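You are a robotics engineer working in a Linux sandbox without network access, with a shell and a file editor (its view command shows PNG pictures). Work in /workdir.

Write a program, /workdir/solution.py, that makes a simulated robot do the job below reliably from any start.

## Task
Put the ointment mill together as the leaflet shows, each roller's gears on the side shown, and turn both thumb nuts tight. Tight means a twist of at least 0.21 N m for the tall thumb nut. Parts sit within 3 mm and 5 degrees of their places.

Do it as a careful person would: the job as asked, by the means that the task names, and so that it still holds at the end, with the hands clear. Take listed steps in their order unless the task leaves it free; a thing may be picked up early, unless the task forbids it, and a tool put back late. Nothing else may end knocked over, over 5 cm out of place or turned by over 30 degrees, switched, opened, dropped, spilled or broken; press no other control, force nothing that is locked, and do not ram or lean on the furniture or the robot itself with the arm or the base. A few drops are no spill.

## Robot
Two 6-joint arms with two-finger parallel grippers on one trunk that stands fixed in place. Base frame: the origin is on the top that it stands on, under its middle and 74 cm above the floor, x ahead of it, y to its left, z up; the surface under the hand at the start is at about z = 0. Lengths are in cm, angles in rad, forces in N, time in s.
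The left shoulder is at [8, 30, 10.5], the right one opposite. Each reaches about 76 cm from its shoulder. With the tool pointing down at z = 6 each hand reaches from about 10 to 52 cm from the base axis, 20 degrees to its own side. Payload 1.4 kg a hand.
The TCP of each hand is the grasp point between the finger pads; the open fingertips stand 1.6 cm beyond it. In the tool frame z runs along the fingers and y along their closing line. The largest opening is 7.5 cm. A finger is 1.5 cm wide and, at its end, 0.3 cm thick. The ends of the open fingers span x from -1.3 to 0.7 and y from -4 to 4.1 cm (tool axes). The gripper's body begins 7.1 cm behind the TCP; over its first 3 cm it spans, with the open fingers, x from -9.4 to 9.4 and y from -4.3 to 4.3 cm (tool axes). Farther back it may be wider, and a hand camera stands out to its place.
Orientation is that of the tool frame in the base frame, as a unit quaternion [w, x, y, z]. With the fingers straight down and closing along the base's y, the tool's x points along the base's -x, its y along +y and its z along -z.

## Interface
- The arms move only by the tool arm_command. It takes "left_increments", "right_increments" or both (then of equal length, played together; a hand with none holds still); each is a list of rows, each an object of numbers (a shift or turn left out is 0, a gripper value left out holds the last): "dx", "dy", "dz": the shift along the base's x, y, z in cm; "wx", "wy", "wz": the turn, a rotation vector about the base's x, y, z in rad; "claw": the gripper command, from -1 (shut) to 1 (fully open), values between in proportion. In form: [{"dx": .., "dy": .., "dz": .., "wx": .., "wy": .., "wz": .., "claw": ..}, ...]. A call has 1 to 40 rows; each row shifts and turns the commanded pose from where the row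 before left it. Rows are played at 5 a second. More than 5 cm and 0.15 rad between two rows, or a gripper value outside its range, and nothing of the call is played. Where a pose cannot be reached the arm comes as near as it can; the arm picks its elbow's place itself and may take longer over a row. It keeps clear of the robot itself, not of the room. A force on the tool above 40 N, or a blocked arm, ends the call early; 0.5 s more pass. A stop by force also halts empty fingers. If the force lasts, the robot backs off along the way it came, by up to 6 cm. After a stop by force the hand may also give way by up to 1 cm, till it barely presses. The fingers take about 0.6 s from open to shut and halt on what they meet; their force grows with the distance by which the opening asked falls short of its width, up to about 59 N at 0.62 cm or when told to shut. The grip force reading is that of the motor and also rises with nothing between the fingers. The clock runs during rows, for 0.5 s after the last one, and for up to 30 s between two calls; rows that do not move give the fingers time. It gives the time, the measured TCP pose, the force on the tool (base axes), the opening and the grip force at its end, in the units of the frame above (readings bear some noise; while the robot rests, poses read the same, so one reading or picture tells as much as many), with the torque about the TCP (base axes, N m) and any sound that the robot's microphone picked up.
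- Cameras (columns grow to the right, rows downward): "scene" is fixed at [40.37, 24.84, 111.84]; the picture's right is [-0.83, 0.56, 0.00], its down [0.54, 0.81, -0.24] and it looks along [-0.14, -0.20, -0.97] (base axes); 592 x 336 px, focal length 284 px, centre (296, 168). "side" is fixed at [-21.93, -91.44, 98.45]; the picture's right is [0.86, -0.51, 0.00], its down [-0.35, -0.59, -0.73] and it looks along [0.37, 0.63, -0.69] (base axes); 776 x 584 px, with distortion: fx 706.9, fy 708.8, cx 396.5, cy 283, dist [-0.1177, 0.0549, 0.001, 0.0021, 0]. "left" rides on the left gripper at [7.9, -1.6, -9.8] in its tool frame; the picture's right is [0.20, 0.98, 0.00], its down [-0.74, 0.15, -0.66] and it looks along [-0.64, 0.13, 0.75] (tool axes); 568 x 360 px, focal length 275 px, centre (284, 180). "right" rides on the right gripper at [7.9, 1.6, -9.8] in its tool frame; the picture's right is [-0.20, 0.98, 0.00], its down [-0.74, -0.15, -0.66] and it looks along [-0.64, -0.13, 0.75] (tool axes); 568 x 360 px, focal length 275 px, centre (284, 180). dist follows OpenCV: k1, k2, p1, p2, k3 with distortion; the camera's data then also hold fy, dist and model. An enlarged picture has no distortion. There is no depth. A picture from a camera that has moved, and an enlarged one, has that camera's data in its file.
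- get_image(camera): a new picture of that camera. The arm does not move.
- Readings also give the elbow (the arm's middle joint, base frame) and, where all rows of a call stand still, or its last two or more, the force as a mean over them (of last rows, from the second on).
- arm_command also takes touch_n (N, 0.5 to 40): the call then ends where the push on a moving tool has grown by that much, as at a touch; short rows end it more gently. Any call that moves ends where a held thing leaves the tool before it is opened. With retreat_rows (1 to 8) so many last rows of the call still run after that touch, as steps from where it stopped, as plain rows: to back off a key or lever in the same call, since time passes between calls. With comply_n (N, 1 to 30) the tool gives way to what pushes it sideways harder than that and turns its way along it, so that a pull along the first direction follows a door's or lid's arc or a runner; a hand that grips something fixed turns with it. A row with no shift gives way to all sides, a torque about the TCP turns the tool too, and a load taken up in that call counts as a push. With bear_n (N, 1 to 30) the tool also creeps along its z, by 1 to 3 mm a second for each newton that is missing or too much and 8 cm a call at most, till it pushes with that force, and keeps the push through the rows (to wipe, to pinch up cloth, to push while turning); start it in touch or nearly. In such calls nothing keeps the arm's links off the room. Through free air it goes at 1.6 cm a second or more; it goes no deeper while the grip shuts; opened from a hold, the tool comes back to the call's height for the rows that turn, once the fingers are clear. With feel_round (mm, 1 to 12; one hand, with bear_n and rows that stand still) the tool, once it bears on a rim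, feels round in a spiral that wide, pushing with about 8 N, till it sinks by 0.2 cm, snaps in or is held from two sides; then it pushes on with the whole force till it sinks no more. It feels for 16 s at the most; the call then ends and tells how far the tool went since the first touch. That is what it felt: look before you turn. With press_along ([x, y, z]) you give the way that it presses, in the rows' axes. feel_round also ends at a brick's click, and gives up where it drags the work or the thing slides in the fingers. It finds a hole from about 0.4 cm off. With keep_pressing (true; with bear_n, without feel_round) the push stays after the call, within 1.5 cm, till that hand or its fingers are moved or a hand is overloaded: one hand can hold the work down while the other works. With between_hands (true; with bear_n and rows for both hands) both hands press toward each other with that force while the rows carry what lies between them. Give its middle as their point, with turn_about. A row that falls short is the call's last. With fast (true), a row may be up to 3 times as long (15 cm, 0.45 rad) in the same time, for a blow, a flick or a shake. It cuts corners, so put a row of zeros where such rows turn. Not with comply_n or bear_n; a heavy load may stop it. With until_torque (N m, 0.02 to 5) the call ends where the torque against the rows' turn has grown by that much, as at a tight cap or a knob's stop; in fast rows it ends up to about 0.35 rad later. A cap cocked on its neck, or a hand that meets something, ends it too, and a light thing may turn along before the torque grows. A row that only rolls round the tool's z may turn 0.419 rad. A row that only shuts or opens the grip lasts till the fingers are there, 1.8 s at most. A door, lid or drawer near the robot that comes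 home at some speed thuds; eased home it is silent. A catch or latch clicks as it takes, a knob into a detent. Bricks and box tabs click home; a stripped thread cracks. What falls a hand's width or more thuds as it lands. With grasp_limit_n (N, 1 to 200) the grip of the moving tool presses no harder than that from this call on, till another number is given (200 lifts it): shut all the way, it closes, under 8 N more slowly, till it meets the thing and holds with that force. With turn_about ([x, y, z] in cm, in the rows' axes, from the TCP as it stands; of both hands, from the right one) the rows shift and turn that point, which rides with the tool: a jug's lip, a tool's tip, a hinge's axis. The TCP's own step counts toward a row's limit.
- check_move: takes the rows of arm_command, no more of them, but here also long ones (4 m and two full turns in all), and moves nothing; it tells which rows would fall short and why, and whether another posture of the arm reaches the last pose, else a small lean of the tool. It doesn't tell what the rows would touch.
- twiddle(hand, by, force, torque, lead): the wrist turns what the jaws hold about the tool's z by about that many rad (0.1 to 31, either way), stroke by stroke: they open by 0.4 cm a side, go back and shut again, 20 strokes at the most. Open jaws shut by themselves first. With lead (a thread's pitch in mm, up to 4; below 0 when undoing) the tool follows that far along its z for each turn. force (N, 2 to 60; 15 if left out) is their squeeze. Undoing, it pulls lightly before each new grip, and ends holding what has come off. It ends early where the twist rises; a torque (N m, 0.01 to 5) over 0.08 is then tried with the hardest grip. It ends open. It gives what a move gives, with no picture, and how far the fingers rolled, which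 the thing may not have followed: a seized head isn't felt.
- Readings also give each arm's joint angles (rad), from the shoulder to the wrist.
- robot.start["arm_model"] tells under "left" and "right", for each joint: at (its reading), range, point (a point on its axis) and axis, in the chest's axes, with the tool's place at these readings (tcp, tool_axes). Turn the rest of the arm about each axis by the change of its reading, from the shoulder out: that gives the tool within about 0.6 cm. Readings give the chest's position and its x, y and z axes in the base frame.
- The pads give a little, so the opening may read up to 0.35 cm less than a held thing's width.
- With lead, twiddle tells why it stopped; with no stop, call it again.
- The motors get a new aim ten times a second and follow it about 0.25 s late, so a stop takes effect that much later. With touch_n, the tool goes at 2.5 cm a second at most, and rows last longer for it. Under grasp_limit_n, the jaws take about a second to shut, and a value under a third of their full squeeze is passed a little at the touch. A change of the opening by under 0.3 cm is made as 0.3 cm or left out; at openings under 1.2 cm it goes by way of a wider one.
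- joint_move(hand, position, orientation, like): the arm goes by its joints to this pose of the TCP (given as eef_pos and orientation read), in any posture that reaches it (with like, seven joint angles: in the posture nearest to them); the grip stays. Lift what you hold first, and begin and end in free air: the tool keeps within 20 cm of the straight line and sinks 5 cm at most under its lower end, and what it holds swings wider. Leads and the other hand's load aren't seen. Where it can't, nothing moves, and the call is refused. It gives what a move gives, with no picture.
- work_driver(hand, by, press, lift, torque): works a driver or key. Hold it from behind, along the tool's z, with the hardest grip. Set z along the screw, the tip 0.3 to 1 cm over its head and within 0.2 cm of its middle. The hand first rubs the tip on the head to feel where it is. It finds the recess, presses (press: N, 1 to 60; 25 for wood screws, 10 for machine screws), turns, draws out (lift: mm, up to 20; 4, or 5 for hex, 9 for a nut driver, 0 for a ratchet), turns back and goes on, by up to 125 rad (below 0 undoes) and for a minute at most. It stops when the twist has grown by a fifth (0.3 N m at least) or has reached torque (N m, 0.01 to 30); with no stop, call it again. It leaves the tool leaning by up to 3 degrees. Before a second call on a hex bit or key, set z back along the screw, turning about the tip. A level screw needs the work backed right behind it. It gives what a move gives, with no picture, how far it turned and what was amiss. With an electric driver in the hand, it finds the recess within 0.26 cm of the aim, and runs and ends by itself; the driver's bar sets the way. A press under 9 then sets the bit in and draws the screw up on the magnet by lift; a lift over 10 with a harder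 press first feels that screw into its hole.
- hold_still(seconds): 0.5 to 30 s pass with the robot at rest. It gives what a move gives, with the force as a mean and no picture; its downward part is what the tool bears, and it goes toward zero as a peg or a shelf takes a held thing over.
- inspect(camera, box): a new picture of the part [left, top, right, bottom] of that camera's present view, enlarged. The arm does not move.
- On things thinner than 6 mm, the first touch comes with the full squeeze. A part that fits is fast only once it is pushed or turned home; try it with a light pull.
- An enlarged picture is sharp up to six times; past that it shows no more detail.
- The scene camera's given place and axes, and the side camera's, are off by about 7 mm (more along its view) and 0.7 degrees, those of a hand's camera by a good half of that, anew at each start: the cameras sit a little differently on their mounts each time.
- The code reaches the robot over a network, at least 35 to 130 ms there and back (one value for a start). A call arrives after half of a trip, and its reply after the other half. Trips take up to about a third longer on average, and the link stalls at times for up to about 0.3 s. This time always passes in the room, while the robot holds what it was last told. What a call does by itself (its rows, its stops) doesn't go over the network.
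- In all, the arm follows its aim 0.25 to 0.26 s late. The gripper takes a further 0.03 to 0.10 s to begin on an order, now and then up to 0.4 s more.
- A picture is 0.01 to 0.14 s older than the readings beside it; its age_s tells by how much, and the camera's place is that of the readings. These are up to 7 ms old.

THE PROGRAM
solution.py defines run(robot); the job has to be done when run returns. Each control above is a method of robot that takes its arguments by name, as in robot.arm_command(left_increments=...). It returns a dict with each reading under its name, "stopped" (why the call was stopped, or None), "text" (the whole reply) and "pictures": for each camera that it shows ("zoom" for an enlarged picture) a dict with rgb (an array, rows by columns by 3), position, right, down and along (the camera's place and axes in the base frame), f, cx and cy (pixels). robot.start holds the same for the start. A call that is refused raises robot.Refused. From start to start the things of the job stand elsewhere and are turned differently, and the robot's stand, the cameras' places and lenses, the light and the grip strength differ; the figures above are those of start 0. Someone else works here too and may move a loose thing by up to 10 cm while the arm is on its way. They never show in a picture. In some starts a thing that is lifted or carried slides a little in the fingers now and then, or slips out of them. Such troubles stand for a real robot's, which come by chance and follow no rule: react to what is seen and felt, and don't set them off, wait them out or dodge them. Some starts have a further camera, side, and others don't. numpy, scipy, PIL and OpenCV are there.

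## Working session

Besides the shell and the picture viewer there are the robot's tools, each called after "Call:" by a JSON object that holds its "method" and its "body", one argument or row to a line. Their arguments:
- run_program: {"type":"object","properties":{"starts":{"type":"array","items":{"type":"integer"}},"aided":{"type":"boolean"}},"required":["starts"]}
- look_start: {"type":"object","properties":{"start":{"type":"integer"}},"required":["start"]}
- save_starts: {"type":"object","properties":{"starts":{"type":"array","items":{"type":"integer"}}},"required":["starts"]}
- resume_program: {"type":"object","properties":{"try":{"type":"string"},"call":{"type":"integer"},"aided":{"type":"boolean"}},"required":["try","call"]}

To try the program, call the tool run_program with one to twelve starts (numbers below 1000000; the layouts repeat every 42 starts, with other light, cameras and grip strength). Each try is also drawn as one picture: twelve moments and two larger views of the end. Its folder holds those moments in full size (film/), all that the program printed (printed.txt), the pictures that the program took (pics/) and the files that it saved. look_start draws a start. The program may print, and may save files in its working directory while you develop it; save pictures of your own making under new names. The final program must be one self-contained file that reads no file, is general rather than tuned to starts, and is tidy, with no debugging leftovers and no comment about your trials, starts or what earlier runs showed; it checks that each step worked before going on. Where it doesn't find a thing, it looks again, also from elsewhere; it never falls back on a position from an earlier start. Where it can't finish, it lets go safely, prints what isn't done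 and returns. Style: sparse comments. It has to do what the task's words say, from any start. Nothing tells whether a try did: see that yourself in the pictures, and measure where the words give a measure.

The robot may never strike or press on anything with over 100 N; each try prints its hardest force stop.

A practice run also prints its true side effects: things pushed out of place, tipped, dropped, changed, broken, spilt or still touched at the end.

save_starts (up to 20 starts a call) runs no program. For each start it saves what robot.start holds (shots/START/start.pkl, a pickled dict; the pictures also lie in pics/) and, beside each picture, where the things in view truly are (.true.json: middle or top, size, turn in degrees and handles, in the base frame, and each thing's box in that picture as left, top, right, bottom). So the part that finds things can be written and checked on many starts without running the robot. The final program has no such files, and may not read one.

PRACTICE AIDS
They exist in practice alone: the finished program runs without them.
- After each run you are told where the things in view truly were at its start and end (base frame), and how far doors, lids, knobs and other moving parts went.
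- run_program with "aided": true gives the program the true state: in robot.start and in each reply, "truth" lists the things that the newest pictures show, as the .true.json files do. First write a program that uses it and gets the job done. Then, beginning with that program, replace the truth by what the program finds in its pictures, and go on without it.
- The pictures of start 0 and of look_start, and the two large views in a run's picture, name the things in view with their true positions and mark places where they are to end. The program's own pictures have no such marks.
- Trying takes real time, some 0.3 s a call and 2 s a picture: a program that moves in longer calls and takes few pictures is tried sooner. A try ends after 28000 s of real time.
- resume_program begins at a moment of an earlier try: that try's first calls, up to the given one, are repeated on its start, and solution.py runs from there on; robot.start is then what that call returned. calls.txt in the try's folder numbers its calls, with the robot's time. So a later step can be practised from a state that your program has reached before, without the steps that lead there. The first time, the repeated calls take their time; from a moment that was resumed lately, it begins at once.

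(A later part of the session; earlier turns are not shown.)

```bash
cd /workdir && for d in runs/047_start*; do echo "== $d: $(wc -l < $d/calls.txt) calls; printed: $(cat $d/printed.txt | tr '\n' '|' | cut -c1-300)"; grep -n inspect $d/calls.txt | awk '{print $1,$2,$3}' | tr '\n' ';' | cut -c1-600; echo; done
```

```text
== runs/047_start403: 906 calls; printed: The mill is put together and both thumb nuts are tight.|
7:7 15.8 s;8:8 15.9 s;9:9 16.0 s;10:10 16.1 s;15:15 38.4 s;16:16 38.5 s;17:17 38.5 s;22:22 58.3 s;23:23 58.4 s;

== runs/047_start404: 865 calls; printed: The mill is put together and both thumb nuts are tight.|
7:7 18.0 s;8:8 18.1 s;9:9 18.3 s;10:10 18.4 s;11:11 18.5 s;12:12 18.6 s;13:13 18.7 s;14:14 18.9 s;15:15 19.0 s;

== runs/047_start405: 981 calls; printed: The mill is put together and both thumb nuts are tight.|
7:7 17.9 s;8:8 17.9 s;9:9 18.0 s;10:10 18.1 s;11:11 18.2 s;12:12 18.2 s;17:17 37.1 s;18:18 37.1 s;19:19 37.2 s;20:20 37.3 s;25:25 56.8 s;26:26 56.9 s;27:27 56.9 s;28:28 57.0 s;

== runs/047_start406: 939 calls; printed: The mill is put together and both thumb nuts are tight.|
7:7 17.8 s;8:8 17.9 s;9:9 18.0 s;10:10 18.1 s;11:11 18.1 s;12:12 18.2 s;13:13 18.3 s;14:14 18.4 s;

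== runs/047_start407: 2674 calls; printed: Gave up: the right arm stopped: stopped in row 17 (right hand): the held thing left the tool; the commanded pose is now the measured one. Not done: thumb nut, thumb nut, chute.|
7:7 18.2 s;8:8 18.4 s;9:9 18.5 s;10:10 18.6 s;11:11 18.8 s;12:12 19.0 s;17:17 38.1 s;18:18 38.2 s;379:379 717.2 s;380:380 717.4 s;381:381 717.6 s;382:382 717.7 s;383:383 717.9 s;384:384 718.1 s;448:448 833.0 s;449:449 833.1 s;450:450 833.3 s;451:451 833.4 s;452:452 833.6 s;453:453 833.8 s;999:999 1978.3 s;1000:1000 1978.5 s;1001:1001 1978.6 s;1002:1002 1978.8 s;1003:1003 1978.9 s;1004:1004 1979.1 s;1408:1408 2874.1 s;1409:1409 2874.2 s;1410:1410 2874.4 s;1411:1411 2874.5 s;1412:1412 2874.7 s;1413:1413 2874.9 s;1418:1418 2890.4 s;1419:1419 2890.6 s;1420:1420 2890.7 s;1423:1423 2901.4 s;2033:203

== runs/047_start408: 923 calls; printed: The mill is put together and both thumb nuts are tight.|
7:7 18.4 s;8:8 18.6 s;9:9 18.8 s;10:10 18.9 s;11:11 19.1 s;12:12 19.2 s;13:13 19.4 s;

== runs/047_start409: 1056 calls; printed: The mill is put together and both thumb nuts are tight.|
7:7 15.7 s;8:8 15.8 s;9:9 15.9 s;10:10 16.0 s;11:11 16.1 s;12:12 16.2 s;13:13 16.3 s;14:14 16.4 s;92:92 189.8 s;93:93 189.9 s;94:94 190.0 s;95:95 190.1 s;96:96 190.2 s;97:97 190.3 s;98:98 190.4 s;99:99 190.5 s;1005:1005 1717.7 s;1006:1006 1717.8 s;1007:1007 1717.9 s;1008:1008 1718.0 s;1009:1009 1718.1 s;1010:1010 1718.2 s;1011:1011 1718.3 s;1012:1012 1718.4 s;

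== runs/047_start410: 1016 calls; printed: The mill is put together and both thumb nuts are tight.|
7:7 18.1 s;8:8 18.2 s;9:9 18.4 s;10:10 18.5 s;11:11 18.6 s;12:12 18.8 s;17:17 41.8 s;18:18 41.9 s;19:19 42.0 s;22:22 55.2 s;23:23 55.3 s;292:292 552.0 s;293:293 552.2 s;294:294 552.3 s;295:295 552.4 s;296:296 552.6 s;297:297 552.7 s;

== runs/047_start411: 928 calls; printed: The mill is put together and both thumb nuts are tight.|
7:7 15.7 s;8:8 15.8 s;9:9 15.8 s;10:10 16.0 s;11:11 16.1 s;12:12 16.1 s;13:13 16.2 s;14:14 16.3 s;15:15 16.4 s;

== runs/047_start412: 888 calls; printed: The mill is put together and both thumb nuts are tight.|
7:7 17.6 s;8:8 17.6 s;9:9 17.7 s;10:10 17.8 s;11:11 17.9 s;12:12 17.9 s;

== runs/047_start413: 1002 calls; printed: The mill is put together and both thumb nuts are tight.|
7:7 16.4 s;8:8 16.6 s;9:9 16.8 s;10:10 16.9 s;11:11 17.1 s;12:12 17.2 s;17:17 34.1 s;18:18 34.3 s;23:23 53.5 s;26:26 66.3 s;

== runs/047_start414: 1078 calls; printed: The mill is put together and both thumb nuts are tight.|
7:7 18.1 s;8:8 18.2 s;9:9 18.3 s;10:10 18.4 s;11:11 18.6 s;12:12 18.7 s;13:13 18.8 s;18:18 41.3 s;19:19 41.4 s;20:20 41.5 s;21:21 41.7 s;26:26 63.3 s;27:27 63.4 s;28:28 63.5 s;29:29 63.7 s;427:427 833.5 s;428:428 833.6 s;429:429 833.8 s;430:430 833.9 s;431:431 834.0 s;432:432 834.2 s;433:433 834.3 s;
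```

```bash
cd /workdir && ls runs/047_start409 && for spec in "409 70 92" "409 975 1005" "410 268 292" "414 400 427"; do set -- $spec; echo "=== $1"; sed -n "$2,$3p" runs/047_start$1/calls.txt | cut -c1-200; done; grep -c "left the tool" runs/047_start*/calls.txt
```

```text
calls.txt
film
film.png
pics
printed.txt
solution.py
=== 409
70 146.9 s get_image
71 151.1 s arm_command
72 157.9 s arm_command
73 158.6 s joint_move
74 159.6 s arm_command
75 160.7 s hold_still
76 160.8 s get_image
77 163.2 s arm_command
78 164.2 s hold_still
79 164.5 s get_image
80 167.0 s arm_command
81 168.1 s hold_still
82 168.1 s get_image
83 169.9 s arm_command
84 171.1 s arm_command
85 173.6 s arm_command
86 174.4 s joint_move
87 175.6 s arm_command
88 177.5 s arm_command
89 186.4 s arm_command
90 188.9 s arm_command
91 189.7 s joint_move
92 189.8 s inspect
=== 409
975 1651.5 s get_image
976 1655.1 s arm_command
977 1656.2 s arm_command
978 1658.8 s arm_command
979 1659.9 s hold_still
980 1660.0 s get_image
981 1662.6 s arm_command
982 1671.2 s arm_command
983 1672.6 s arm_command
984 1673.4 s joint_move
985 1682.2 s arm_command
986 1684.2 s arm_command
987 1685.0 s joint_move
988 1686.0 s arm_command
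989 1687.0 s hold_still
990 1687.1 s get_image
991 1691.0 s arm_command
992 1692.1 s hold_still
993 1692.2 s get_image
994 1695.6 s arm_command
995 1696.7 s hold_still
996 1696.7 s get_image
997 1699.7 s arm_command
998 1702.2 s arm_command
999 1703.0 s joint_move
1000 1704.2 s arm_command
1001 1706.2 s arm_command
1002 1715.0 s arm_command
1003 1716.8 s arm_command
1004 1717.6 s joint_move
1005 1717.7 s inspect
=== 410
268 496.9 s get_image
269 499.2 s arm_command
270 508.1 s arm_command
271 510.8 s arm_command
272 511.6 s joint_move
273 519.2 s arm_command
274 520.0 s joint_move
275 521.0 s arm_command
276 522.1 s hold_still
277 522.2 s get_image
278 528.9 s arm_command
279 530.0 s hold_still
280 530.1 s get_image
281 532.8 s arm_command
282 533.9 s hold_still
283 534.0 s get_image
284 536.0 s arm_command
285 537.2 s arm_command
286 539.5 s arm_command
287 540.4 s joint_move
288 541.6 s arm_command
289 543.6 s arm_command
290 551.1 s arm_command
291 551.9 s joint_move
292 552.0 s inspect
=== 414
400 770.5 s get_image
401 773.2 s arm_command
402 782.0 s arm_command
403 783.2 s arm_command
404 784.0 s joint_move
405 792.9 s arm_command
406 795.3 s arm_command
407 796.1 s joint_move
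408 797.1 s arm_command
409 798.2 s hold_still
410 798.3 s get_image
411 805.0 s arm_command
412 806.1 s hold_still
413 806.2 s get_image
414 808.9 s arm_command
415 810.0 s hold_still
416 810.1 s get_image
417 812.2 s arm_command
418 813.5 s arm_command
419 814.9 s arm_command
420 817.5 s arm_command
421 818.3 s joint_move
422 819.5 s arm_command
423 821.5 s arm_command
424 830.5 s arm_command
425 832.6 s arm_command
426 833.4 s joint_move
427 833.5 s inspect
runs/047_start403/calls.txt:0
runs/047_start404/calls.txt:0
runs/047_start405/calls.txt:0
runs/047_start406/calls.txt:0
runs/047_start407/calls.txt:0
runs/047_start408/calls.txt:0
runs/047_start409/calls.txt:0
runs/047_start410/calls.txt:0
runs/047_start411/calls.txt:0
runs/047_start412/calls.txt:0
runs/047_start413/calls.txt:0
runs/047_start414/calls.txt:0
```

```bash
cd /workdir && cat src/g_job.py
```

```text
# ---------------------------------------------------------------- the job

LIFT, CANTS = np.array([0, 0, 4.5]), np.array([0, 0.2, -0.2, 0.38, -0.38])
NUT_START, NUT_HOME, NUT_OPENING = 13.7, 13.1, 5.15
FREE_TWIST, FULL_TWIST = 0.19, 0.48  # N m as read, of which about 0.12 is the joints' friction


class Seat:
    """A part's place on the frame. It is brought to `approach` and lined up by its key points over the gate: the
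    height at which it meets the frame, and the one under which it has surely gone in. Seen farther aside or higher
    than its leeway, it is not in its place."""

    def __init__(self, kind, T, approach, gate, keys, tolerance, leeway=(0.5, 0.38)):
        self.kind, self.T, self.approach, self.gate = kind, T, np.array(approach), gate
        self.keys, self.tolerance, self.leeway = np.array(keys), np.array(tolerance), leeway


SEATS = [
    Seat(PAN, shift(*POCKET), (-0.5, 0, 12.4), (8.5, 7.5), [(-6, 0, 0), (6, 0, 0)], (0.11, 0.17), leeway=(0.26, 0.7)),
    *(Seat(kind, shift(x, 0, AXLE) @ rz(-PI / 2), (0, 0, 8.3), (3.5, 2.6), [(-6.2, 0, 0), (6.2, 0, 0)], (0.15, 0.15))
      for kind, x in zip(ROLLERS, SLOTS)),
    *(Seat(BAR, shift(SLOTS[1], STUD_Y * s, WALL_TOP - 2.4), (0, 0, 6), (2.8, 2.0), [(2.1, 0, 2.4), (-1, 0, 2.4)], (0.12, 0.12))
      for s in BOTH),
    Seat(HOPPER, shift(STUD_X, 0, 10.7), (0, 0, 4.5), (1.6, 1.1), [(0, STUD_Y * s, 2) for s in BOTH], (0.12, 0.12)),
    *(Seat(NUT, shift(STUD_X, STUD_Y * s, NUT_START), (0, 0, 3), (0.6, 0.3), [(0, 0, 0)], (0.1, 0.1)) for s in BOTH),
    Seat(CHUTE, shift(-6.95, 0, FLOOR), (-1, 0, 4), (1.5, 0.9), [(-0.4, 6.4 * s, 0) for s in BOTH], (0.13, 0.13)),
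]


def withdrawn(tool, distance=5.0):
    """The tool drawn back and up, in the plane of the fingers."""
    way = unit((tool[..., 2, :3] - EZ) * (1, 0, 1))
    return tool @ shift(*np.moveaxis(way * distance, -1, 0))


def withdraw(arm, distance=5.0):
    """Draws the empty hand back, as far as the arm goes."""
    with contextlib.suppress(Trouble):
        arm.line(withdrawn(arm.tool, distance))


def from_above(tools):
    return tools[..., 2, 2] < -0.6


def fit_for_seating(kind):
    """The grips with which a part is put in: from above, and a nut's with its foot and the stud in the camera's sight."""
    return from_above(kind.grips) & ((kind.grips[:, 2, 0] < -0.1) | (kind is not NUT))


def crowding(giver):
    """For each grip of the giver's load: how near it would bring the two hands."""
    P = apply(giver.hold @ giver.load.kind.grips, hand_model(-giver.side, 5.0)[0].skin)
    room = giver.hand[0].distance(P.reshape(-1, 3), 4).reshape(len(P), -1).min(1)
    return np.where(room > 1, 2 / room.clip(1, 4), np.inf)


def apart(poses, T):
    return norm((poses - T)[..., :2, 3], axis=-1)


def nearest(poses, T):
    """Which of the poses is turned most like T."""
    return norm(gap(poses, T)[:, 3:], axis=1).argmin()


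class Job(Bench):
    def __init__(self, robot):
        super().__init__(robot)
        self.tried, self.placed, self.handled = {}, {}, None

    # ------------------------------------------------------------ choosing hands and grips

    def strain(self, arm, tools, straight, reserve):
        """How awkward these tool poses are, with a straight lift from them; endless where out of reach."""
        q = arm.ik(np.array([tools, shift(z=straight) @ tools]))
        left = arm.reserve(q).min(0)
        across = np.maximum(-arm.side * q[0, ..., 0] - 0.9, 0) * (arm.side * tools[..., 1, 3] < 0)
        cost = 0.15 / (0.1 + abs(left)) + 0.3 * q[0, ..., 4] ** 2 + 2 * (1 + tools[..., 2, 2]) + across
        return np.where((left > reserve) & arm.allowed(q[0]), cost, np.inf)

    def grips(self, arm, thing, T, straight=1.0, reserve=0.03, cants=UPRIGHT):
        """For each grip of the thing at T: its least cost over the thing's symmetries and the fingers' cants,
        and the poses of the thing and of the tool that have it."""
        kind = thing.kind
        poses, cants = np.tile(T @ kind.turns, (len(cants), 1, 1)), np.repeat(cants, len(kind.turns), axis=0)
        tools = poses[:, None] @ kind.grips @ about((0, 0, 1), cants[:, None])
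        costs = self.strain(arm, tools, straight, reserve) + 0.1 * norm(kind.grips[:, :2, 3], axis=1)
        costs += 6 * norm(rotvec(cants), axis=1, keepdims=True)
        hand = hand_model(arm.side, kind.widths[1] + kind.slack)[0]
        costs[(lowest(kind.model, tools @ inv(kind.grips)) < -0.9) | (lowest(hand, tools) < 0)] = np.inf
        for i, column in enumerate(costs.T):
            for fit in np.array_split(np.argsort(column)[:np.isfinite(column).sum()], [1, 6]):
                if len(fit) and np.argmin(column) in fit:
                    there, opening = tools[fit, i], kind.width(kind.grips[i]) + kind.slack
                    q = arm.reach(np.array([there, withdrawn(there, 2), withdrawn(there), shift(*LIFT / 2) @ there]))
                    room = self.clearance(arm, q.reshape(-1, 6), opening, thing).reshape(4, -1).min(0)
                    fine = (room > 0) & ((arm.reserve(q) > -0.01) & arm.allowed(q)).all(0)
                    column[fit] += np.where(fine, 0.3 / (0.3 + abs(room)) - 1, np.inf)
        best = costs.argmin(0)
        return costs.min(0) + 1, poses[best], tools[best, range(len(best))]

    def spots(self, thing, lays):
        """Poses on bare table at which the thing could be set down in one of these ways."""
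        corners = np.vstack([apply(lay, thing.model.corners) for lay in lays])
        footprint = list(itertools.product(*np.linspace(corners.min(0), corners.max(0), 4).T[:2], [0.5]))
        places = shift(*rng.uniform((11, -56), (55, 56), (5000, 2)).T) @ rz(rng.uniform(-PI, PI, 5000))
        places = places[KEEP_OUT.distance(apply(places, EZ), 20) > 13]
        unsafe = grown(~(self.plan.table & self.plan.seen), 10)
        places = places[~self.plan.at(unsafe, self.plan.project(apply(places, footprint))).any(1)]
        for other in self.besides(thing):
            P = apply(inv(other.T) @ places, footprint)
            places = places[other.model.distance(P.reshape(-1, 3), 4).reshape(P.shape[:2]).min(1) > 3]
        return np.vstack([places[:500] @ lay for lay in lays])

    def next_move(self, thing, seat):
        """The arm, its grip and what it does next: fit the thing, set it down to take it anew, or pass it on."""
        def both(*where, **options):
            return map(np.array, zip(*(self.grips(arm, thing, *where, **options) for arm in self.arms)))

        kind, held = thing.kind, any(arm.load for arm in self.arms)
        square = held or kind in ROLLERS or (kind is NUT and abs(thing.T[2, 2]) > 0.7)
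        take, sources, tools = both(thing.T, cants=UPRIGHT if square else (rz if kind is NUT else rx)(CANTS))
        if np.isinf(take).all() and not held:
            take, sources, tools = both(thing.T, cants=np.vstack(rx(CANTS)[:, None] @ rz(CANTS)))
        for i, arm in enumerate(self.arms):
            if arm.load:
                take[i], take[1 - i] = np.inf, take[1 - i] + crowding(arm)
        give, goals, _ = both(self.frame.T @ seat.T, seat.gate[0] + 0.8, 0.05)
        give[:, ~fit_for_seating(kind)] = np.inf
        tried = self.tried.setdefault(seat, np.zeros(take.shape))
        take += 0.5 * tried + 0.3 * tried.sum(1, keepdims=True)
        costs, action = take + give, functools.partial(self.fit_in, seat)
        if kind in (BAR, HOPPER, CHUTE) and np.isinf(take[:, from_above(kind.grips)]).all():
            costs, action = take, functools.partial(self.hold_out, dict(zip(self.arms, give.clip(0, 4))))
        elif np.isinf(costs).all() and np.isfinite(take).any():
            spots, action = self.spots(thing, kind.lays), self.put_down
            there = np.stack([self.strain(arm, spots[:, None] @ kind.grips, 1, 0.14) for arm in self.arms], 1)
            far = 0.01 * apart(spots, thing.T) + 0.02 * apart(spots, self.frame.T) + 1 - spots[:, 2, 2]
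            rough = (take + there).min((1, 2)) + (there + give).min((1, 2)).clip(0, 50) + far
            for n in range(40):
                s = rough.argmin()
                rough[s] = np.inf
                rough += 4 * (spots[:, 2, :3] @ spots[s, 2, :3] > 0.99)  # other ways of lying get their turn
                here, poses, _ = both(spots[s], 1, 0.12)
                via = take + here + min((here + give).min(), 50) + far[s]
                if via.min() < costs.min():
                    costs, goals = via, poses
                if costs.min() < 50 and n > 2:
                    break
        if np.isinf(costs).all():
            raise Trouble(f"no hand can bring the {kind.name} from where it lies")
        best = np.unravel_index(costs.argmin(), costs.shape)
        arm, thing.T = self.arms[best[0]], sources[best]
        tried[best] += 1
        return arm, inv(thing.T) @ tools[best], functools.partial(action, arm, goals[best])

    # ------------------------------------------------------------ taking and setting down

    def widest(self, arm, thing, grip):
        """How far the fingers have room to open round the thing."""
        q = arm.reach(np.array([withdrawn(thing.T @ grip, distance) for distance in (0, 2, 5)]))
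        openings = np.linspace(min(thing.kind.width(grip) + 3.6, FULL_OPENING), thing.kind.width(grip) + thing.kind.slack, 3)
        return next((opening for opening in openings if self.clearance(arm, q, opening, thing).min() > 0.2), openings[-1])

    def pick(self, arm, thing, grip, reach):
        kind, opening = thing.kind, self.widest(arm, thing, grip)
        arm.claw(opening if self.other(arm).load else min(opening, arm.opening))
        self.travel(arm, arm.reach(withdrawn(thing.T @ grip)))
        arm.claw(opening)
        if not self.locate(arm, thing, reach):
            return False
        arm.line(withdrawn(thing.T @ grip, 3))
        if not self.locate(arm, thing, 1.5):
            return False
        self.handled = thing
        arm.line(withdrawn(thing.T @ grip, 0.15))
        self.locate(arm, thing, 0.7)
        arm.trim(thing.T @ grip, [(0, 0, TIP)], (0.18, 0.18, 0.13))
        arm.claw(0)
        if not arm.holds(kind, grip):
            arm.claw(kind.width(grip) + kind.slack)
            withdraw(arm)
            raise Trouble(f"the fingers missed the {kind.name}")
        square = min(kind.grips, key=lambda option: norm(option - grip))
        self.forget(thing)
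        arm.load, arm.hold = thing, inv(square @ nudge(gap(thing.T @ square, arm.tool) * (1, 0, 1, 0, 1, 0)))
        if self.other(arm).load:
            self.let_go(self.other(arm))
        self.lift(arm)
        if not self.inspect_load(arm, self.look(arm)):
            raise Trouble(f"the {kind.name} sits wrongly in the fingers")
        return True

    def lift(self, arm):
        """Raises the load straight up, off the table or out of the frame."""
        corners = apply(inv(self.frame.T) @ arm.tool @ arm.hold, arm.load.model.corners)
        inside = abs(corners.mean(0)[:2] - (SLOTS[1], 0)).max() < 7
        rise = max(LIFT[2], inside * (WALL_TOP + 1.5 - corners[:, 2].min()))
        if corners[:, 2].min() < STUD_TOP + 1:
            arm.line(shift(z=rise) @ arm.tool)

    def let_go(self, arm):
        thing = arm.load
        thing.T, arm.load = arm.tool @ arm.hold, None
        arm.claw(thing.kind.width(inv(arm.hold)) + thing.kind.slack)
        withdraw(arm)

    def need_room(self, arm, T):
        q = arm.reach(T @ inv(arm.hold))
        if self.clearance(arm, q[None])[0] < -0.4 or norm(gap(arm.fk(q) @ arm.hold, T)[3:]) > 0.1:
            raise Trouble(f"the {arm.load.kind.name} has slid too far in the fingers")

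    def put_down(self, arm, T):
        thing = arm.load
        self.travel(arm, arm.reach(shift(*LIFT) @ T @ inv(arm.hold)))
        self.inspect_load(arm, self.look(arm))
        self.need_room(arm, T)
        arm.line(shift(z=-0.3) @ T @ inv(arm.hold), 0.6)
        self.let_go(arm)
        thing.T = T
        self.locate(arm, thing, 1.5)

    def hold_out(self, onward, arm, _):
        """Holds the load where the other hand can take it by its top, with a grip whose onward cost is low."""
        thing, taker, angles = arm.load, self.other(arm), rng.uniform(-PI, PI, (3, 20000))
        poses = shift(*rng.uniform((22, -12, 24), (42, 12, 32), (20000, 3)).T) @ rz(angles[0]) @ ry(angles[1]) @ rz(angles[2])
        poses = poses[(self.strain(arm, poses @ inv(arm.hold), 3, 0.15) < 4) & (arm.side * poses[:, 1, 2] < 0)][:1000]
        poses = poses[self.clearance(arm, arm.reach(poses @ inv(arm.hold)), coarse=True) > 2]
        tops = from_above(thing.kind.grips)
        costs = self.strain(taker, poses[:, None] @ thing.kind.grips[tops], 4, 0.2) + (crowding(arm) + onward[taker])[tops]
        costs = np.sort(costs)[:, :2].mean(1) + self.strain(arm, poses @ inv(arm.hold), 3, 0.15)
        self.travel(arm, arm.reach(poses[costs.argmin()] @ inv(arm.hold)))
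        self.inspect_load(arm, self.look(arm))
        thing.T = arm.tool @ arm.hold

    # ------------------------------------------------------------ fitting

    def sight(self, arm):
        view = self.look(arm)
        self.anchor(arm, view)
        self.inspect_load(arm, view)

    def line_up(self, arm, seat, T):
        """Brings the load over the pose T, so that the shoulder alone lowers it there and a little farther."""
        for _ in range(4):
            goal, keys = T @ inv(arm.hold), apply(arm.hold, seat.keys)
            hover = arm.fk(arm.reach(shift(z=-0.3) @ goal) - arm.lowering(0.9))
            if norm(apply(arm.tool, keys) - apply(hover, keys), axis=1).max() > 0.9:
                arm.line(shift(z=0.2) @ hover)
            elif not arm.trim(hover, keys, (0.4, 0.4, 0.3)) + arm.trim(goal, keys, (*seat.tolerance, 0.2), coast=True):
                return
            self.sight(arm)

    def offsets(self, arm, seat, T):
        return apply(arm.tool @ arm.hold - T, seat.keys)

    def height(self, arm, seat, T):
        return self.offsets(arm, seat, T)[:, 2].max()

    def work_down(self, arm, seat, T, level, patient=False):
        """Jiggles the load toward T while it sinks, and tells whether it got under the level."""
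        drift = np.zeros(6)
        for size, press in ((0.7, 0.022), (1.1, 0.024), (1.1, 0.03), (1.1, 0.035), (1.1, 0.035)):
            if self.height(arm, seat, T) < level:
                break
            before = arm.tool[2, 3]
            step = arm.steer(shift(z=self.height(arm, seat, T)) @ T @ inv(arm.hold), apply(arm.hold, seat.keys))
            drift += 0.7 * step * (size > 1)
            arm.jiggle(step + drift, press, size)
            self.sight(arm)
            if size > 1 and arm.tool[2, 3] > before - 0.1 and not patient:
                break
        return self.height(arm, seat, T) < level

    def enter(self, arm, seat, T):
        """Gets the load through the gate, trying anew a little to the side where it stays caught."""
        top, through = seat.gate
        level = through
        for attempt in range(8):
            self.need_room(arm, T)
            aside = shift(*0.9 * np.sqrt(attempt) * seat.tolerance * (np.cos(2.4 * attempt), np.sin(2.4 * attempt))) @ T
            self.line_up(arm, seat, shift(z=top) @ aside)
            arm.dip(self.height(arm, seat, T) - top + 0.7)
            self.sight(arm)
            level = np.clip(self.height(arm, seat, T) - top + through - 0.15, level, through + 0.2)
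            if through < self.height(arm, seat, T) < top - 0.25:
                arm.dip(self.height(arm, seat, T) - through + 0.5)
                self.sight(arm)
            if self.work_down(arm, seat, aside, level) and norm(self.offsets(arm, seat, T).mean(0)[:2]) < 0.75:
                return
            arm.dip(self.height(arm, seat, T) - top - 0.7)
            self.sight(arm)
        raise Trouble(f"the {seat.kind.name} does not go in")

    def centre(self, arm, seat, T):
        """Sets the pan down in the middle of its play, and not on the lip in front of it."""
        for attempt in range(7):
            if attempt:
                arm.dip(self.height(arm, seat, T) - 0.8)
                self.sight(arm)
            self.line_up(arm, seat, shift(z=0.1) @ T)
            arm.dip(self.height(arm, seat, T))
            self.sight(arm)
            off = self.offsets(arm, seat, T).mean(0)
            if norm(off[:2].clip(-0.25, 0.25) * (1.5, 0.6)) < 0.2 and off[2] < 0.15 + off[0] + 0.03 * attempt:
                break

    def fit_in(self, seat, arm, T):
        thing, entry = arm.load, shift(-0.5 * (seat.kind is PAN)) @ T
        self.travel(arm, arm.reach(shift(*seat.approach) @ T @ inv(arm.hold)))
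        self.sight(arm)
        self.enter(arm, seat, entry)
        arm.line(shift(z=seat.kind is PAN) @ entry @ inv(arm.hold), 0.5)
        self.sight(arm)
        if seat.kind is PAN:  # seen at a slant, its rounded rim seems a little farther off than it is
            self.centre(arm, seat, shift(y=-0.09 * arm.side) @ T)
        elif seat.kind is NUT:
            self.work_down(arm, seat, T, 0.1)
        else:
            self.work_down(arm, seat, T, 0.3, patient=True)
        self.let_go(arm)
        self.check(arm, thing, seat, T)

    def check(self, arm, thing, seat, T):
        """Sees whether the part sits in its place, and in doubt looks again from elsewhere."""
        sightings = []
        for view in itertools.chain([self.look(arm)], self.overviews(arm, apply(T, thing.model.middle), 19, 28)):
            self.anchor(arm, view)
            found = view.best_fit(thing.model, T, [0.3] * 3 + [0.05] * 3, self.covers(arm, thing), [T, thing.T])
            if found.share > 0.57 and found.count > 25:
                sightings.append(found)
                poses, _, counts = map(np.array, zip(*sightings))
                off = np.average(apply(poses - T, seat.keys), 0, counts ** 2)
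                spare = seat.leeway[0] - norm(off.mean(0)[:2])
                thing.fitted = spare > 0 and -0.6 < off[:, 2].max() < seat.leeway[1]
                if (thing.fitted and spare > 1.5 / np.sqrt(counts.sum())) or len(sightings) == 3:
                    break
        if not sightings:
            raise Trouble(f"the {thing.kind.name} is not in its place")
        thing.T = np.array(T if thing.fitted else sightings[-1].T)
        self.known.append(thing)

    def bring(self, seat):
        for _ in range(8):
            loose = [t for t in self.things if t.kind is seat.kind and not t.fitted]
            if not loose:
                raise Trouble(f"no {seat.kind.name} is to be seen")
            thing = self.handled if self.handled in loose else loose[0]
            arm, grip, carry_on = self.next_move(thing, seat)
            if self.pick(arm, thing, grip, 3 if self.tried[seat].sum() < 3 else 4.5):
                carry_on()
            if thing.fitted:
                return thing
        raise Trouble(f"the {seat.kind.name} does not stay in its place")

    # ------------------------------------------------------------ screwing

    def stroke(self, arm, nut, grip):
        """The longest run of poses of the nut, turning clockwise, that the arm can follow with this grip."""
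        poses = nut.T @ rz(-ALL_ROUND)
        q = arm.ik(np.array([poses, shift(z=1) @ poses]) @ grip)
        fine = (arm.reserve(q).min(0) > 0.03) & (self.clearance(arm, q[1], NUT_OPENING, nut) > 0.2)
        runs = [list(run) for good, run in itertools.groupby(np.tile(range(len(fine)), 2), fine.__getitem__) if good]
        return poses[max(runs, key=len, default=[])]

    def regrip(self, arm, nut, grip, turns):
        """Goes back over the nut to where a stroke begins, and takes hold of it."""
        back = turns[nearest(turns @ grip, arm.tool)::-1]
        arm.follow(arm.reach(np.array([*shift(z=1) @ back, shift(z=0.2) @ turns[0]]) @ grip))
        arm.renew_aim()
        view, covers = self.look(arm), self.covers(arm, nut)
        found = view.best_fit(NUT.model, nut.T, [0.25] * 3 + [0.01] * 3, covers, [nut.T])
        if found.share > 0.45:
            off = (found.T - nut.T)[:3, 3]
            arm.correction = shift(*-0.4 * off[:2]) @ arm.correction
            turns[:, 2, 3] = nut.T[2, 3] = np.clip(nut.T[2, 3] + 0.6 * off[2], NUT_HOME + 0.1, NUT_START)
        arm.trim(turns[0] @ grip, [(0, 0, TIP)], (0.2, 0.2, 0.15))
        arm.claw(0)
        if not arm.holds(NUT, grip):
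            if view.painted(NUT, nut.T, covers) < 0.5:
                nut.fitted = False
                self.forget(nut)
            raise Trouble("the fingers missed the thumb nut")

    def withstands(self, arm, nut):
        """Turns on in small steps while the nut resists, and tells whether it took the full twist."""
        for q in arm.reach(about(nut.T[:3, 3], rz(-np.arange(0.09, 0.7, 0.04))) @ arm.tool):
            arm.play([q - arm.offset + arm.sag(q)] * 2)
            if not FREE_TWIST < arm.moment[2] < FULL_TWIST:
                break
        return arm.moment[2] >= FULL_TWIST

    def tighten(self, nut):
        """Runs the nut down with a grip that slips before the thread is strained, till it withstands two grips in a row."""
        grip = NUT.grips[nearest(NUT.grips, ry(PI - 0.52))]
        turns, arm = max(((self.stroke(arm, nut, grip), arm) for arm in self.arms), key=lambda pair: len(pair[0]))
        self.travel(arm, arm.reach(withdrawn(turns[len(turns) // 2] @ grip)))
        arm.claw(NUT_OPENING)
        self.anchor(arm, self.look(arm))
        arm.line(shift(z=1) @ turns[len(turns) // 2] @ grip)
        held = 0
        for _ in range(36):
            self.regrip(arm, nut, grip, turns[held * len(turns) // 3:])
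            held = held + 1 if self.withstands(arm, nut) else 0
            ahead = ALL_ROUND[1:len(turns) - nearest(turns @ grip, arm.tool)]
            if len(ahead) and arm.moment[2] <= FREE_TWIST:
                with contextlib.suppress(Trouble):  # the fingers may slide off a nut that has come home
                    pressed = shift(z=-0.3 * np.minimum(ahead, 1)) @ about(nut.T[:3, 3], rz(-ahead))
                    arm.follow(arm.reach(pressed @ arm.tool), grasp_limit_n=30)
            if arm.moment[2] > FREE_TWIST:
                arm.play([arm.read])
            arm.claw(NUT_OPENING)
            if held == 2:
                break
        withdraw(arm)
        if held < 2 or nut.T[2, 3] > NUT_HOME + 0.5:
            raise Trouble("the thumb nut does not screw down tight")

    # ------------------------------------------------------------ the whole

    def free_hand(self, arm):
        """Sets down whatever the hand holds, level if it can and else as it hangs, and draws the hand back."""
        if arm.loaded:
            self.lift(arm)
            grip, hanging = inv(arm.hold), pose((arm.tool @ arm.hold)[:3, :3])
            for lays in (arm.load.kind.lays, arm.load.kind.rests, [shift(z=-lowest(arm.load.model, hanging)) @ hanging]):
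                spots = self.spots(arm.load, lays)
                costs = self.strain(arm, spots @ grip, LIFT[2], 0.05) + 0.03 * apart(spots, self.frame.T)
                costs[lowest(arm.hand[0], spots @ grip) < -0.3] = np.inf
                if np.isfinite(costs).any():
                    break
            spots = spots[np.argsort(costs - spots[:, 2, 2])[:min(60, np.isfinite(costs).sum())]]
            room = np.min([self.clearance(arm, arm.reach(withdrawn(spots @ grip, back))) for back in (0, 5)], axis=0)
            return self.put_down(arm, spots[np.argmax(room > min(0.4, room.max() - 0.05))])
        if arm.load:
            arm.load.T, arm.load = arm.tool @ arm.hold, None
        if arm.tool[2, 3] < 22:
            arm.claw(arm.opening + 1.5)
            withdraw(arm, 3)

    def prepare(self):
        for arm in self.arms:
            arm.jump(np.r_[arm.q[0], STANCES[0, 1:]])
        self.survey(thorough=True)
        if not self.frame:
            raise Trouble("the frame is not to be seen")
        self.calibrate()

    def install(self, seat):
        if seat not in self.placed or not self.placed[seat].fitted:
            self.placed[seat] = self.bring(seat)
        if seat.kind is NUT:
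            self.tighten(self.placed[seat])

    def regroup(self, thorough):
        """Clears the hands and finds out anew where everything is."""
        for arm in self.arms:
            self.free_hand(arm)
        lost = self.handled
        if lost:
            self.unsteady.add(lost.kind)
        missing = self.survey(thorough)
        if lost and lost not in self.known and (thorough or lost.kind in missing):
            self.hunt(lost)

    def persist(self, step, *arguments):
        for attempt in itertools.count():
            try:
                if attempt:
                    self.regroup(thorough=attempt > 1)
                return step(*arguments)
            except Exception:
                if attempt == 9:
                    raise


def run(robot):
    job, open_seats = Job(robot), list(SEATS)
    try:
        job.persist(job.prepare)
        while open_seats:
            job.persist(job.install, open_seats[0])
            del open_seats[0]
        print("The mill is put together and both thumb nuts are tight.")
    except Exception as trouble:
        print(f"Gave up: {trouble}. Not done: {', '.join(seat.kind.name for seat in open_seats)}.")
    for step, arm in itertools.product((job.free_hand, job.stand), job.arms):
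            step(arm)
```

View /workdir/runs/047_start407/film.png

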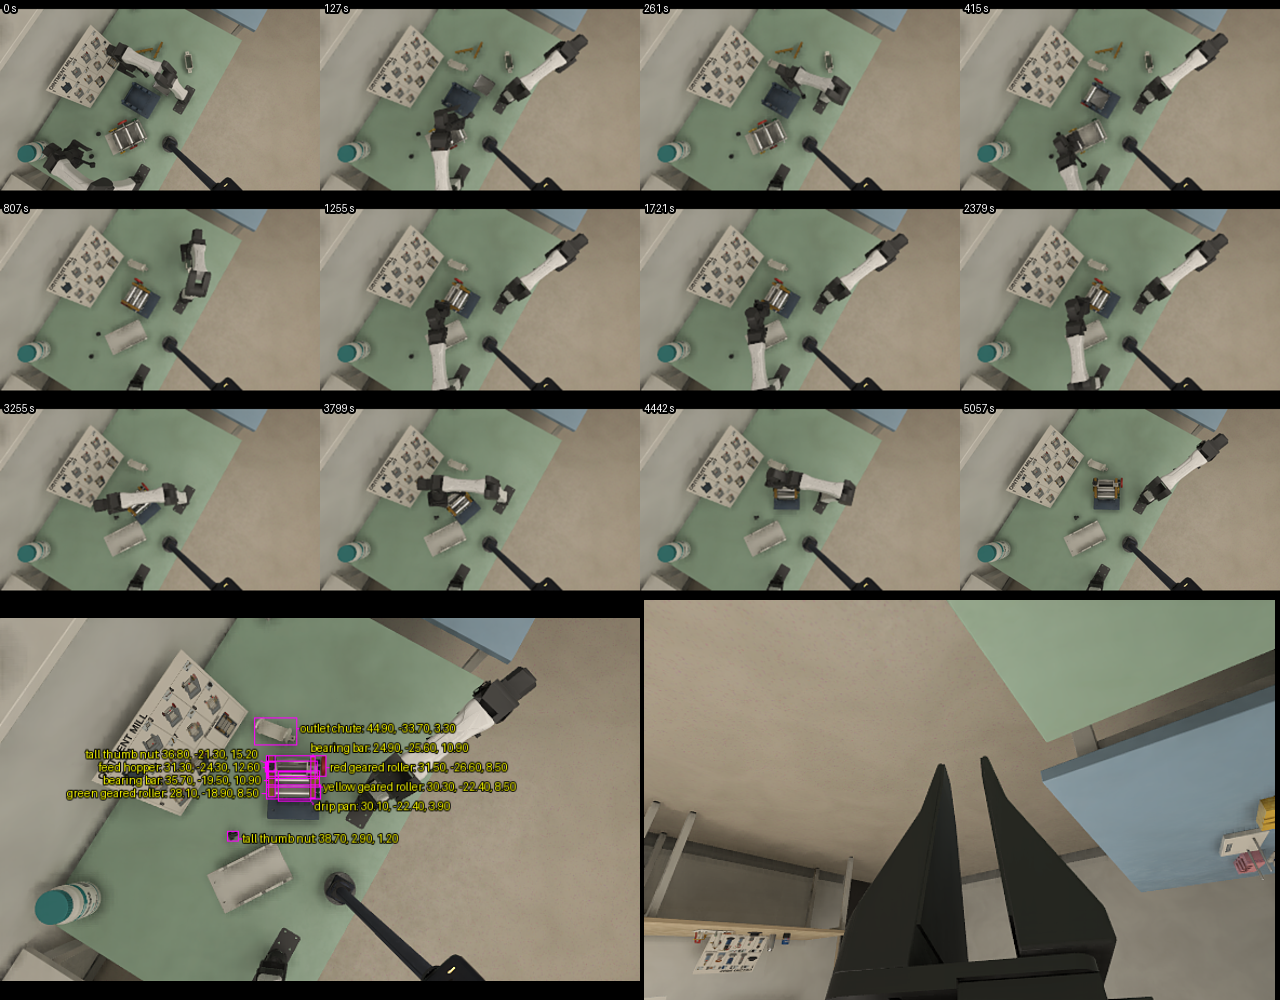

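```bash
cd /workdir && cat src/c_parts.py
```

```text
# ---------------------------------------------------------------- the parts (cm; x, y as in the assembled mill)

SLOTS = (6.7, 2.5, -1.7)
STUD_X, STUD_Y, STUD_TOP = 4.6, 6.25, 14.3
FLOOR, WALL_TOP, AXLE = 3.0, 11.5, 8.5
POCKET = (2.22, 0, FLOOR)
TIP = 1.5
UPRIGHT = np.eye(4)[None]


def slotted(lo, hi, slots):
    """The spans that the slots leave standing."""
    ends = sorted([lo, hi] + [slot + 0.55 * s for slot in slots for s in BOTH])
    return zip(ends[::2], ends[1::2])


def pin(centre, foot, top, taper, tip):
    rings = ((0.28, foot), (0.28, top - taper), (tip, top))
    return Solid([(*p, z) for radius, z in rings for p in circle(centre, radius, 12)], smooth=True)


def frame_model():
    solids = [box((-10.1, 10.1), (-8.48, 8.48), (0.5, FLOOR), bevel=0.3),
              box((-4.5, -4.1), (-5.55, 5.55), (FLOOR, 3.38)), box((8.6, 9.1), (-5.55, 5.55), (FLOOR, 5.13))]
    for s in BOTH:
        y, low, top = (5.55 * s, 6.95 * s), AXLE - 0.5, WALL_TOP
        solids += [pin((-7.35, 6.41 * s), FLOOR, 4.52, 0.3, 0.1), pin((STUD_X, STUD_Y * s), top, STUD_TOP + 0.03, 0.13, 0.19),
                   box((-4.1, 9.1), y, (FLOOR, low))]
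        solids += [prism([(low, a), (low, b), (top - 0.3, b), (top, b - 0.3), (top, a + 0.3), (top - 0.3, a)],
                         1, *y, bevel=0.06) for a, b in slotted(-4.1, 9.1, SLOTS)]
    return Model(solids)


def rack_model():
    solids = [box((-7, 7), (-12.42, 12.42), (0, 0.3), bevel=0.1)]
    for s in BOTH:
        x = (5.86 * s, 6.66 * s)
        solids += [box(x, (-12.42, 7.28), (0.3, 3.4))]
        solids += [box(x, y, (3.4, 4.48)) for y in slotted(-12.42, 7.28, [T[1, 3] for T in CRADLES])]
    return Model(solids)


def barrel(centre):
    return drum(centre, 2.08, 0, -5.22, 5.22, bevel=0.25)


def roller_model(*discs):
    end = max(8.28, *(x for _, x, _ in discs))
    return Model([barrel((0, 0)), drum((0, 0), 0.48, 0, -8.28, end)]
                 + [drum((0, 0), radius, 0, a, b, bevel=0.1) for radius, a, b in discs])


def pan_model():
    def ring(inset):
        return [(x * 5.35 + (0.65 - inset) * np.cos(a), y * 4.57 + (0.65 - inset) * np.sin(a))
                for k, (x, y) in enumerate(((1, 1), (-1, 1), (-1, -1), (1, -1))) for a in (k + np.arange(3) / 2) * PI / 2]
    outer, inner = ring(0), ring(0.2)
    walls = [prism([outer[i - 1], outer[i], inner[i], inner[i - 1]], 2, 0.05, 1.78, bevel=0.13, smooth=True) for i in range(12)]
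    return Model(walls + [prism(ring(0.15), 2, 0.12, 0.3, smooth=True)])


def bar_model():
    legs = [box((x - 0.49, x + 0.49), (-0.69, 0.69), (0, 2.41), bevel=0.06) for x in (-4.2, 0, 4.2)]
    return Model([box((-6.2, 6.2), (-0.71, 0.71), (2.41, 3.6), bevel=0.06)] + legs, rim((2.1, 0), 0.377, 3.6))


def hopper_model():
    solids, holes = [], []
    for s in BOTH:
        solids += [box((1.85 * s, 2.19 * s), (-4.79, 4.79), (0, 3.7)), box((-1.85, 1.85), (4.45 * s, 4.79 * s), (0, 3.7)),
                   box((-1.2, 1.2), (4.79 * s, 7.4 * s), (2.0, 2.4))]
        holes += rim((0, STUD_Y * s), 0.397, 2.4)
    return Model(solids, holes)


def nut_model():
    return Model([drum((0, 0), 0.734, 2, 0, 1.58), drum((0, 0), 1.38, 2, 1.58, 2.89, bevel=0.08)], rim((0, 0), 0.33, 2.89))


def chute_model():
    solids, holes = [prism([(1.63, -2.64), (5.26, 2.92), (5.1, 3.02), (1.47, -2.54)], 1, -4.6, 4.6)], []
    for s in BOTH:
        solids += [prism([(0, -2.8), (0, 2.2), (6.3, 2.2), (6.56, 1.94), (6.56, -0.11), (3.57, -2.8)], 1, 4.6 * s, 5.2 * s,
                         bevel=0.08), box((-1.4, 0.6), (5.2 * s, 7.4 * s), (0, 0.75), bevel=0.06)]
        holes += rim((-0.4, 6.4 * s), 0.375, 0.75)
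    return Model(solids, holes)


def fingers(opening, pieces=4):
    sections = ((1.46, -0.53, 0, 0.27), (-1.19, -2.86, 0.02, 0.75), (-3.7, -5.1, 0.3, 1.78), (-5.6, -9.4, 0.3, 2.5),
                (-7.1, -9.4, 0, 1.5))
    return [Solid([(x, s * (opening / 2 + y), z) for z, back, *faces in sections[i:i + 2] for x in (back, 0.58) for y in faces])
            for s in BOTH for i in range(pieces)]


@functools.lru_cache(None)
def hand_model(side, opening):
    """The whole hand, and the part of it that its own camera sees."""
    seen = fingers(opening) + [box((-9.6, 0.7), (-4.3, 4.3), (-9.6, -7.1))]
    rod = [(x, y + a, z + b) for x, y, z in ((-1.5, 0, -12.3), (8, -1.7 * side, -11)) for a, b in circle((0, 0), 0.5, 4)]
    return Model(seen + [prism(circle((-4.4, 0), 3, 8), 2, -17, -9.6), Solid(rod),
                         box((7.4, 9.7), (-0.5 * side, -2.9 * side), (-11.7, -9.3))]), Model(seen)


def grips_at(points, across, pitches, bite, ways=(0, PI)):
    """Tool poses that come from `across`'s z and close along its y, with the finger ends `bite` past each point."""
    return [shift(*point) @ across @ rz(way) @ ry(PI + pitch) @ shift(z=bite - TIP)
            for point in points for way in ways for pitch in np.radians(pitches)]


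def clear_of(model, grips):
    """Those of the grips on a thin wall at which the open fingers keep off the rest of the thing."""
    P = Model(fingers(2.4)).skin
    return [grip for grip in grips if model.depth(apply(grip, P)).max() < -0.35]


def lowest(model, T):
    return (T[..., 2, :3] @ model.corners.T).min(-1) + T[..., 2, 3]


def grounded(model, poses):
    return shift(z=-np.minimum(lowest(model, poses), 0)) @ poses


class Kind:
    """A sort of thing: its shape and colour, its symmetries (turns), how it may come to lie (rests),
    how it may be set down (lays) and how it may be held."""

    def __init__(self, name, model, colour, turns=UPRIGHT, rests=UPRIGHT, lays=None, grips=(), width=0.0, slack=2.0, weight=0.3,
                 painted=None):
        self.name, self.model, self.colour, self.slack, self.weight = name, model, colour, slack, weight
        self.turns, self.grips, self.painted = turns, np.array(grips), Model(painted) if painted else model
        self.rests, self.lays = grounded(model, rests), grounded(model, rests if lays is None else lays)
        self.widths = np.broadcast_to(width, 3)

    def width(self, grip):
        """How wide it is between the fingers."""
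        return self.widths[abs(grip[:3, 1]).argmax()]


def roller(colour, slope, *discs):
    model = roller_model(*discs)
    return Kind(colour + " roller", model, colour, rx(ALL_ROUND), ry([-slope]), width=4.15, slack=1.7, weight=4.6,
                painted=model.solids[2:], grips=grips_at([(0, 0, 0)], rz(0), range(-50, 11, 5), 0.6))


HALVES, ALL_ROUND, PITCHES = np.array([0, PI]), np.arange(48) * PI / 24, range(-50, 21, 10)
CRADLES = [shift(0, y, 3.9) for y in (-9.95, -2.45, 5.05)]
FRAME = Kind("frame", frame_model(), "blue")
LEAFLET = Kind("leaflet", Model([prism([(0, -9.65), (0, 9.65), (26.5, 4.6)], 1, -21, 21)]), "pale")
RACK = Kind("rack", rack_model(), "pale")
FULL_RACK = Kind("rack", Model(RACK.model.solids + [barrel(T[1:3, 3]) for T in CRADLES]), "pale")
RACK_BAY = Model([box((-7, 7), (-12.42, 7.28), (0, 4.48))])
RED = roller("red", 0.032, (2.62, -8.16, -7.24), (3.17, 8.87, 10.09))
YELLOW = roller("yellow", 0.043, (1.63, -8.16, -7.24), (2.62, 7.24, 8.16))
GREEN = roller("green", 0.0, (1.63, 7.24, 8.16))
ROLLERS = (RED, YELLOW, GREEN)
PAN = Kind("drip pan", pan_model(), "pale", rz(HALVES), width=0.33, slack=1.4, weight=0.8,
           painted=[box((-5.95, 5.95), (-5.15, 5.15), (1.6, 1.75))],
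           grips=grips_at([(-5.92, y, 1.2) for y in (-2.6, -1.3, 0, 1.3, 2.6)], rz(PI / 2), PITCHES, 0.5)
           + grips_at([(0, 5.14, 1.2)], rz(0), PITCHES, 0.5))
BAR = Kind("bearing bar", bar_model(), "yellow", rests=rx(np.arange(4) * PI / 2), width=(0, 1.4, 3.6), weight=2.2,
           grips=grips_at([(x, 0, 3.1) for x in (0, -4.2, 4.2)], rz(0), PITCHES, 0.35)
           + [grip for side, z in ((1, 1.8), (2, 1.1), (3, 1.8))
              for grip in grips_at([(x, 0, z) for x in (-4.2, 4.2)], rx(side * PI / 2), PITCHES, 0.2)])
HOPPER = Kind("hopper", hopper_model(), "pale", rz(HALVES), ry([0, -PI / 2, PI]), UPRIGHT, width=(4.4, 4.4, 0.4),
              grips=grips_at([(0, 0, 2.4)], rz(PI / 2), PITCHES, 1.0)
              + grips_at([(0, 3.5 * s, 1) for s in BOTH], ry(PI) @ rz(PI / 2), PITCHES, 0.5)
              + clear_of(hopper_model(), grips_at([(0, 6.5 * s, 2.2) for s in BOTH], ry(PI / 2) @ rz(PI / 2), PITCHES, 0.5)))
NUT_LEAN = 1.21
NUT = Kind("thumb nut", nut_model(), "black", rz(ALL_ROUND), width=2.75, slack=2.4,
           rests=ry([0, NUT_LEAN, PI / 2, PI]), lays=ry([0, NUT_LEAN, -NUT_LEAN, 1.9, -1.9]),
           grips=grips_at([(0, 0, 2.35)], rz(0), range(-110, 111, 10), 0.5, [0])
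           + grips_at([(0, 0, 2)], rz(0), range(120, 241, 10), 0.4, [0]))
CHUTE = Kind("chute", chute_model(), "pale", rests=ry([0, 1.41, -PI / 2, -2.3]), lays=UPRIGHT, width=0.6, slack=1.8,
             grips=grips_at([(0.2, 4.9 * s, 5.3) for s in BOTH], rz(0), PITCHES, 0.6)
             + clear_of(chute_model(), grips_at([(-0.7, 4.9 * s, 4.6) for s in BOTH], ry(-1.85), PITCHES, 0.6)
                        + grips_at([(1.4, 4.9 * s, 2) for s in BOTH], ry(1.92), PITCHES, 0.6)))
STANDS = (FRAME, LEAFLET, RACK)
LOOSE = (*ROLLERS, PAN, CHUTE, HOPPER, BAR, BAR, NUT, NUT)
```

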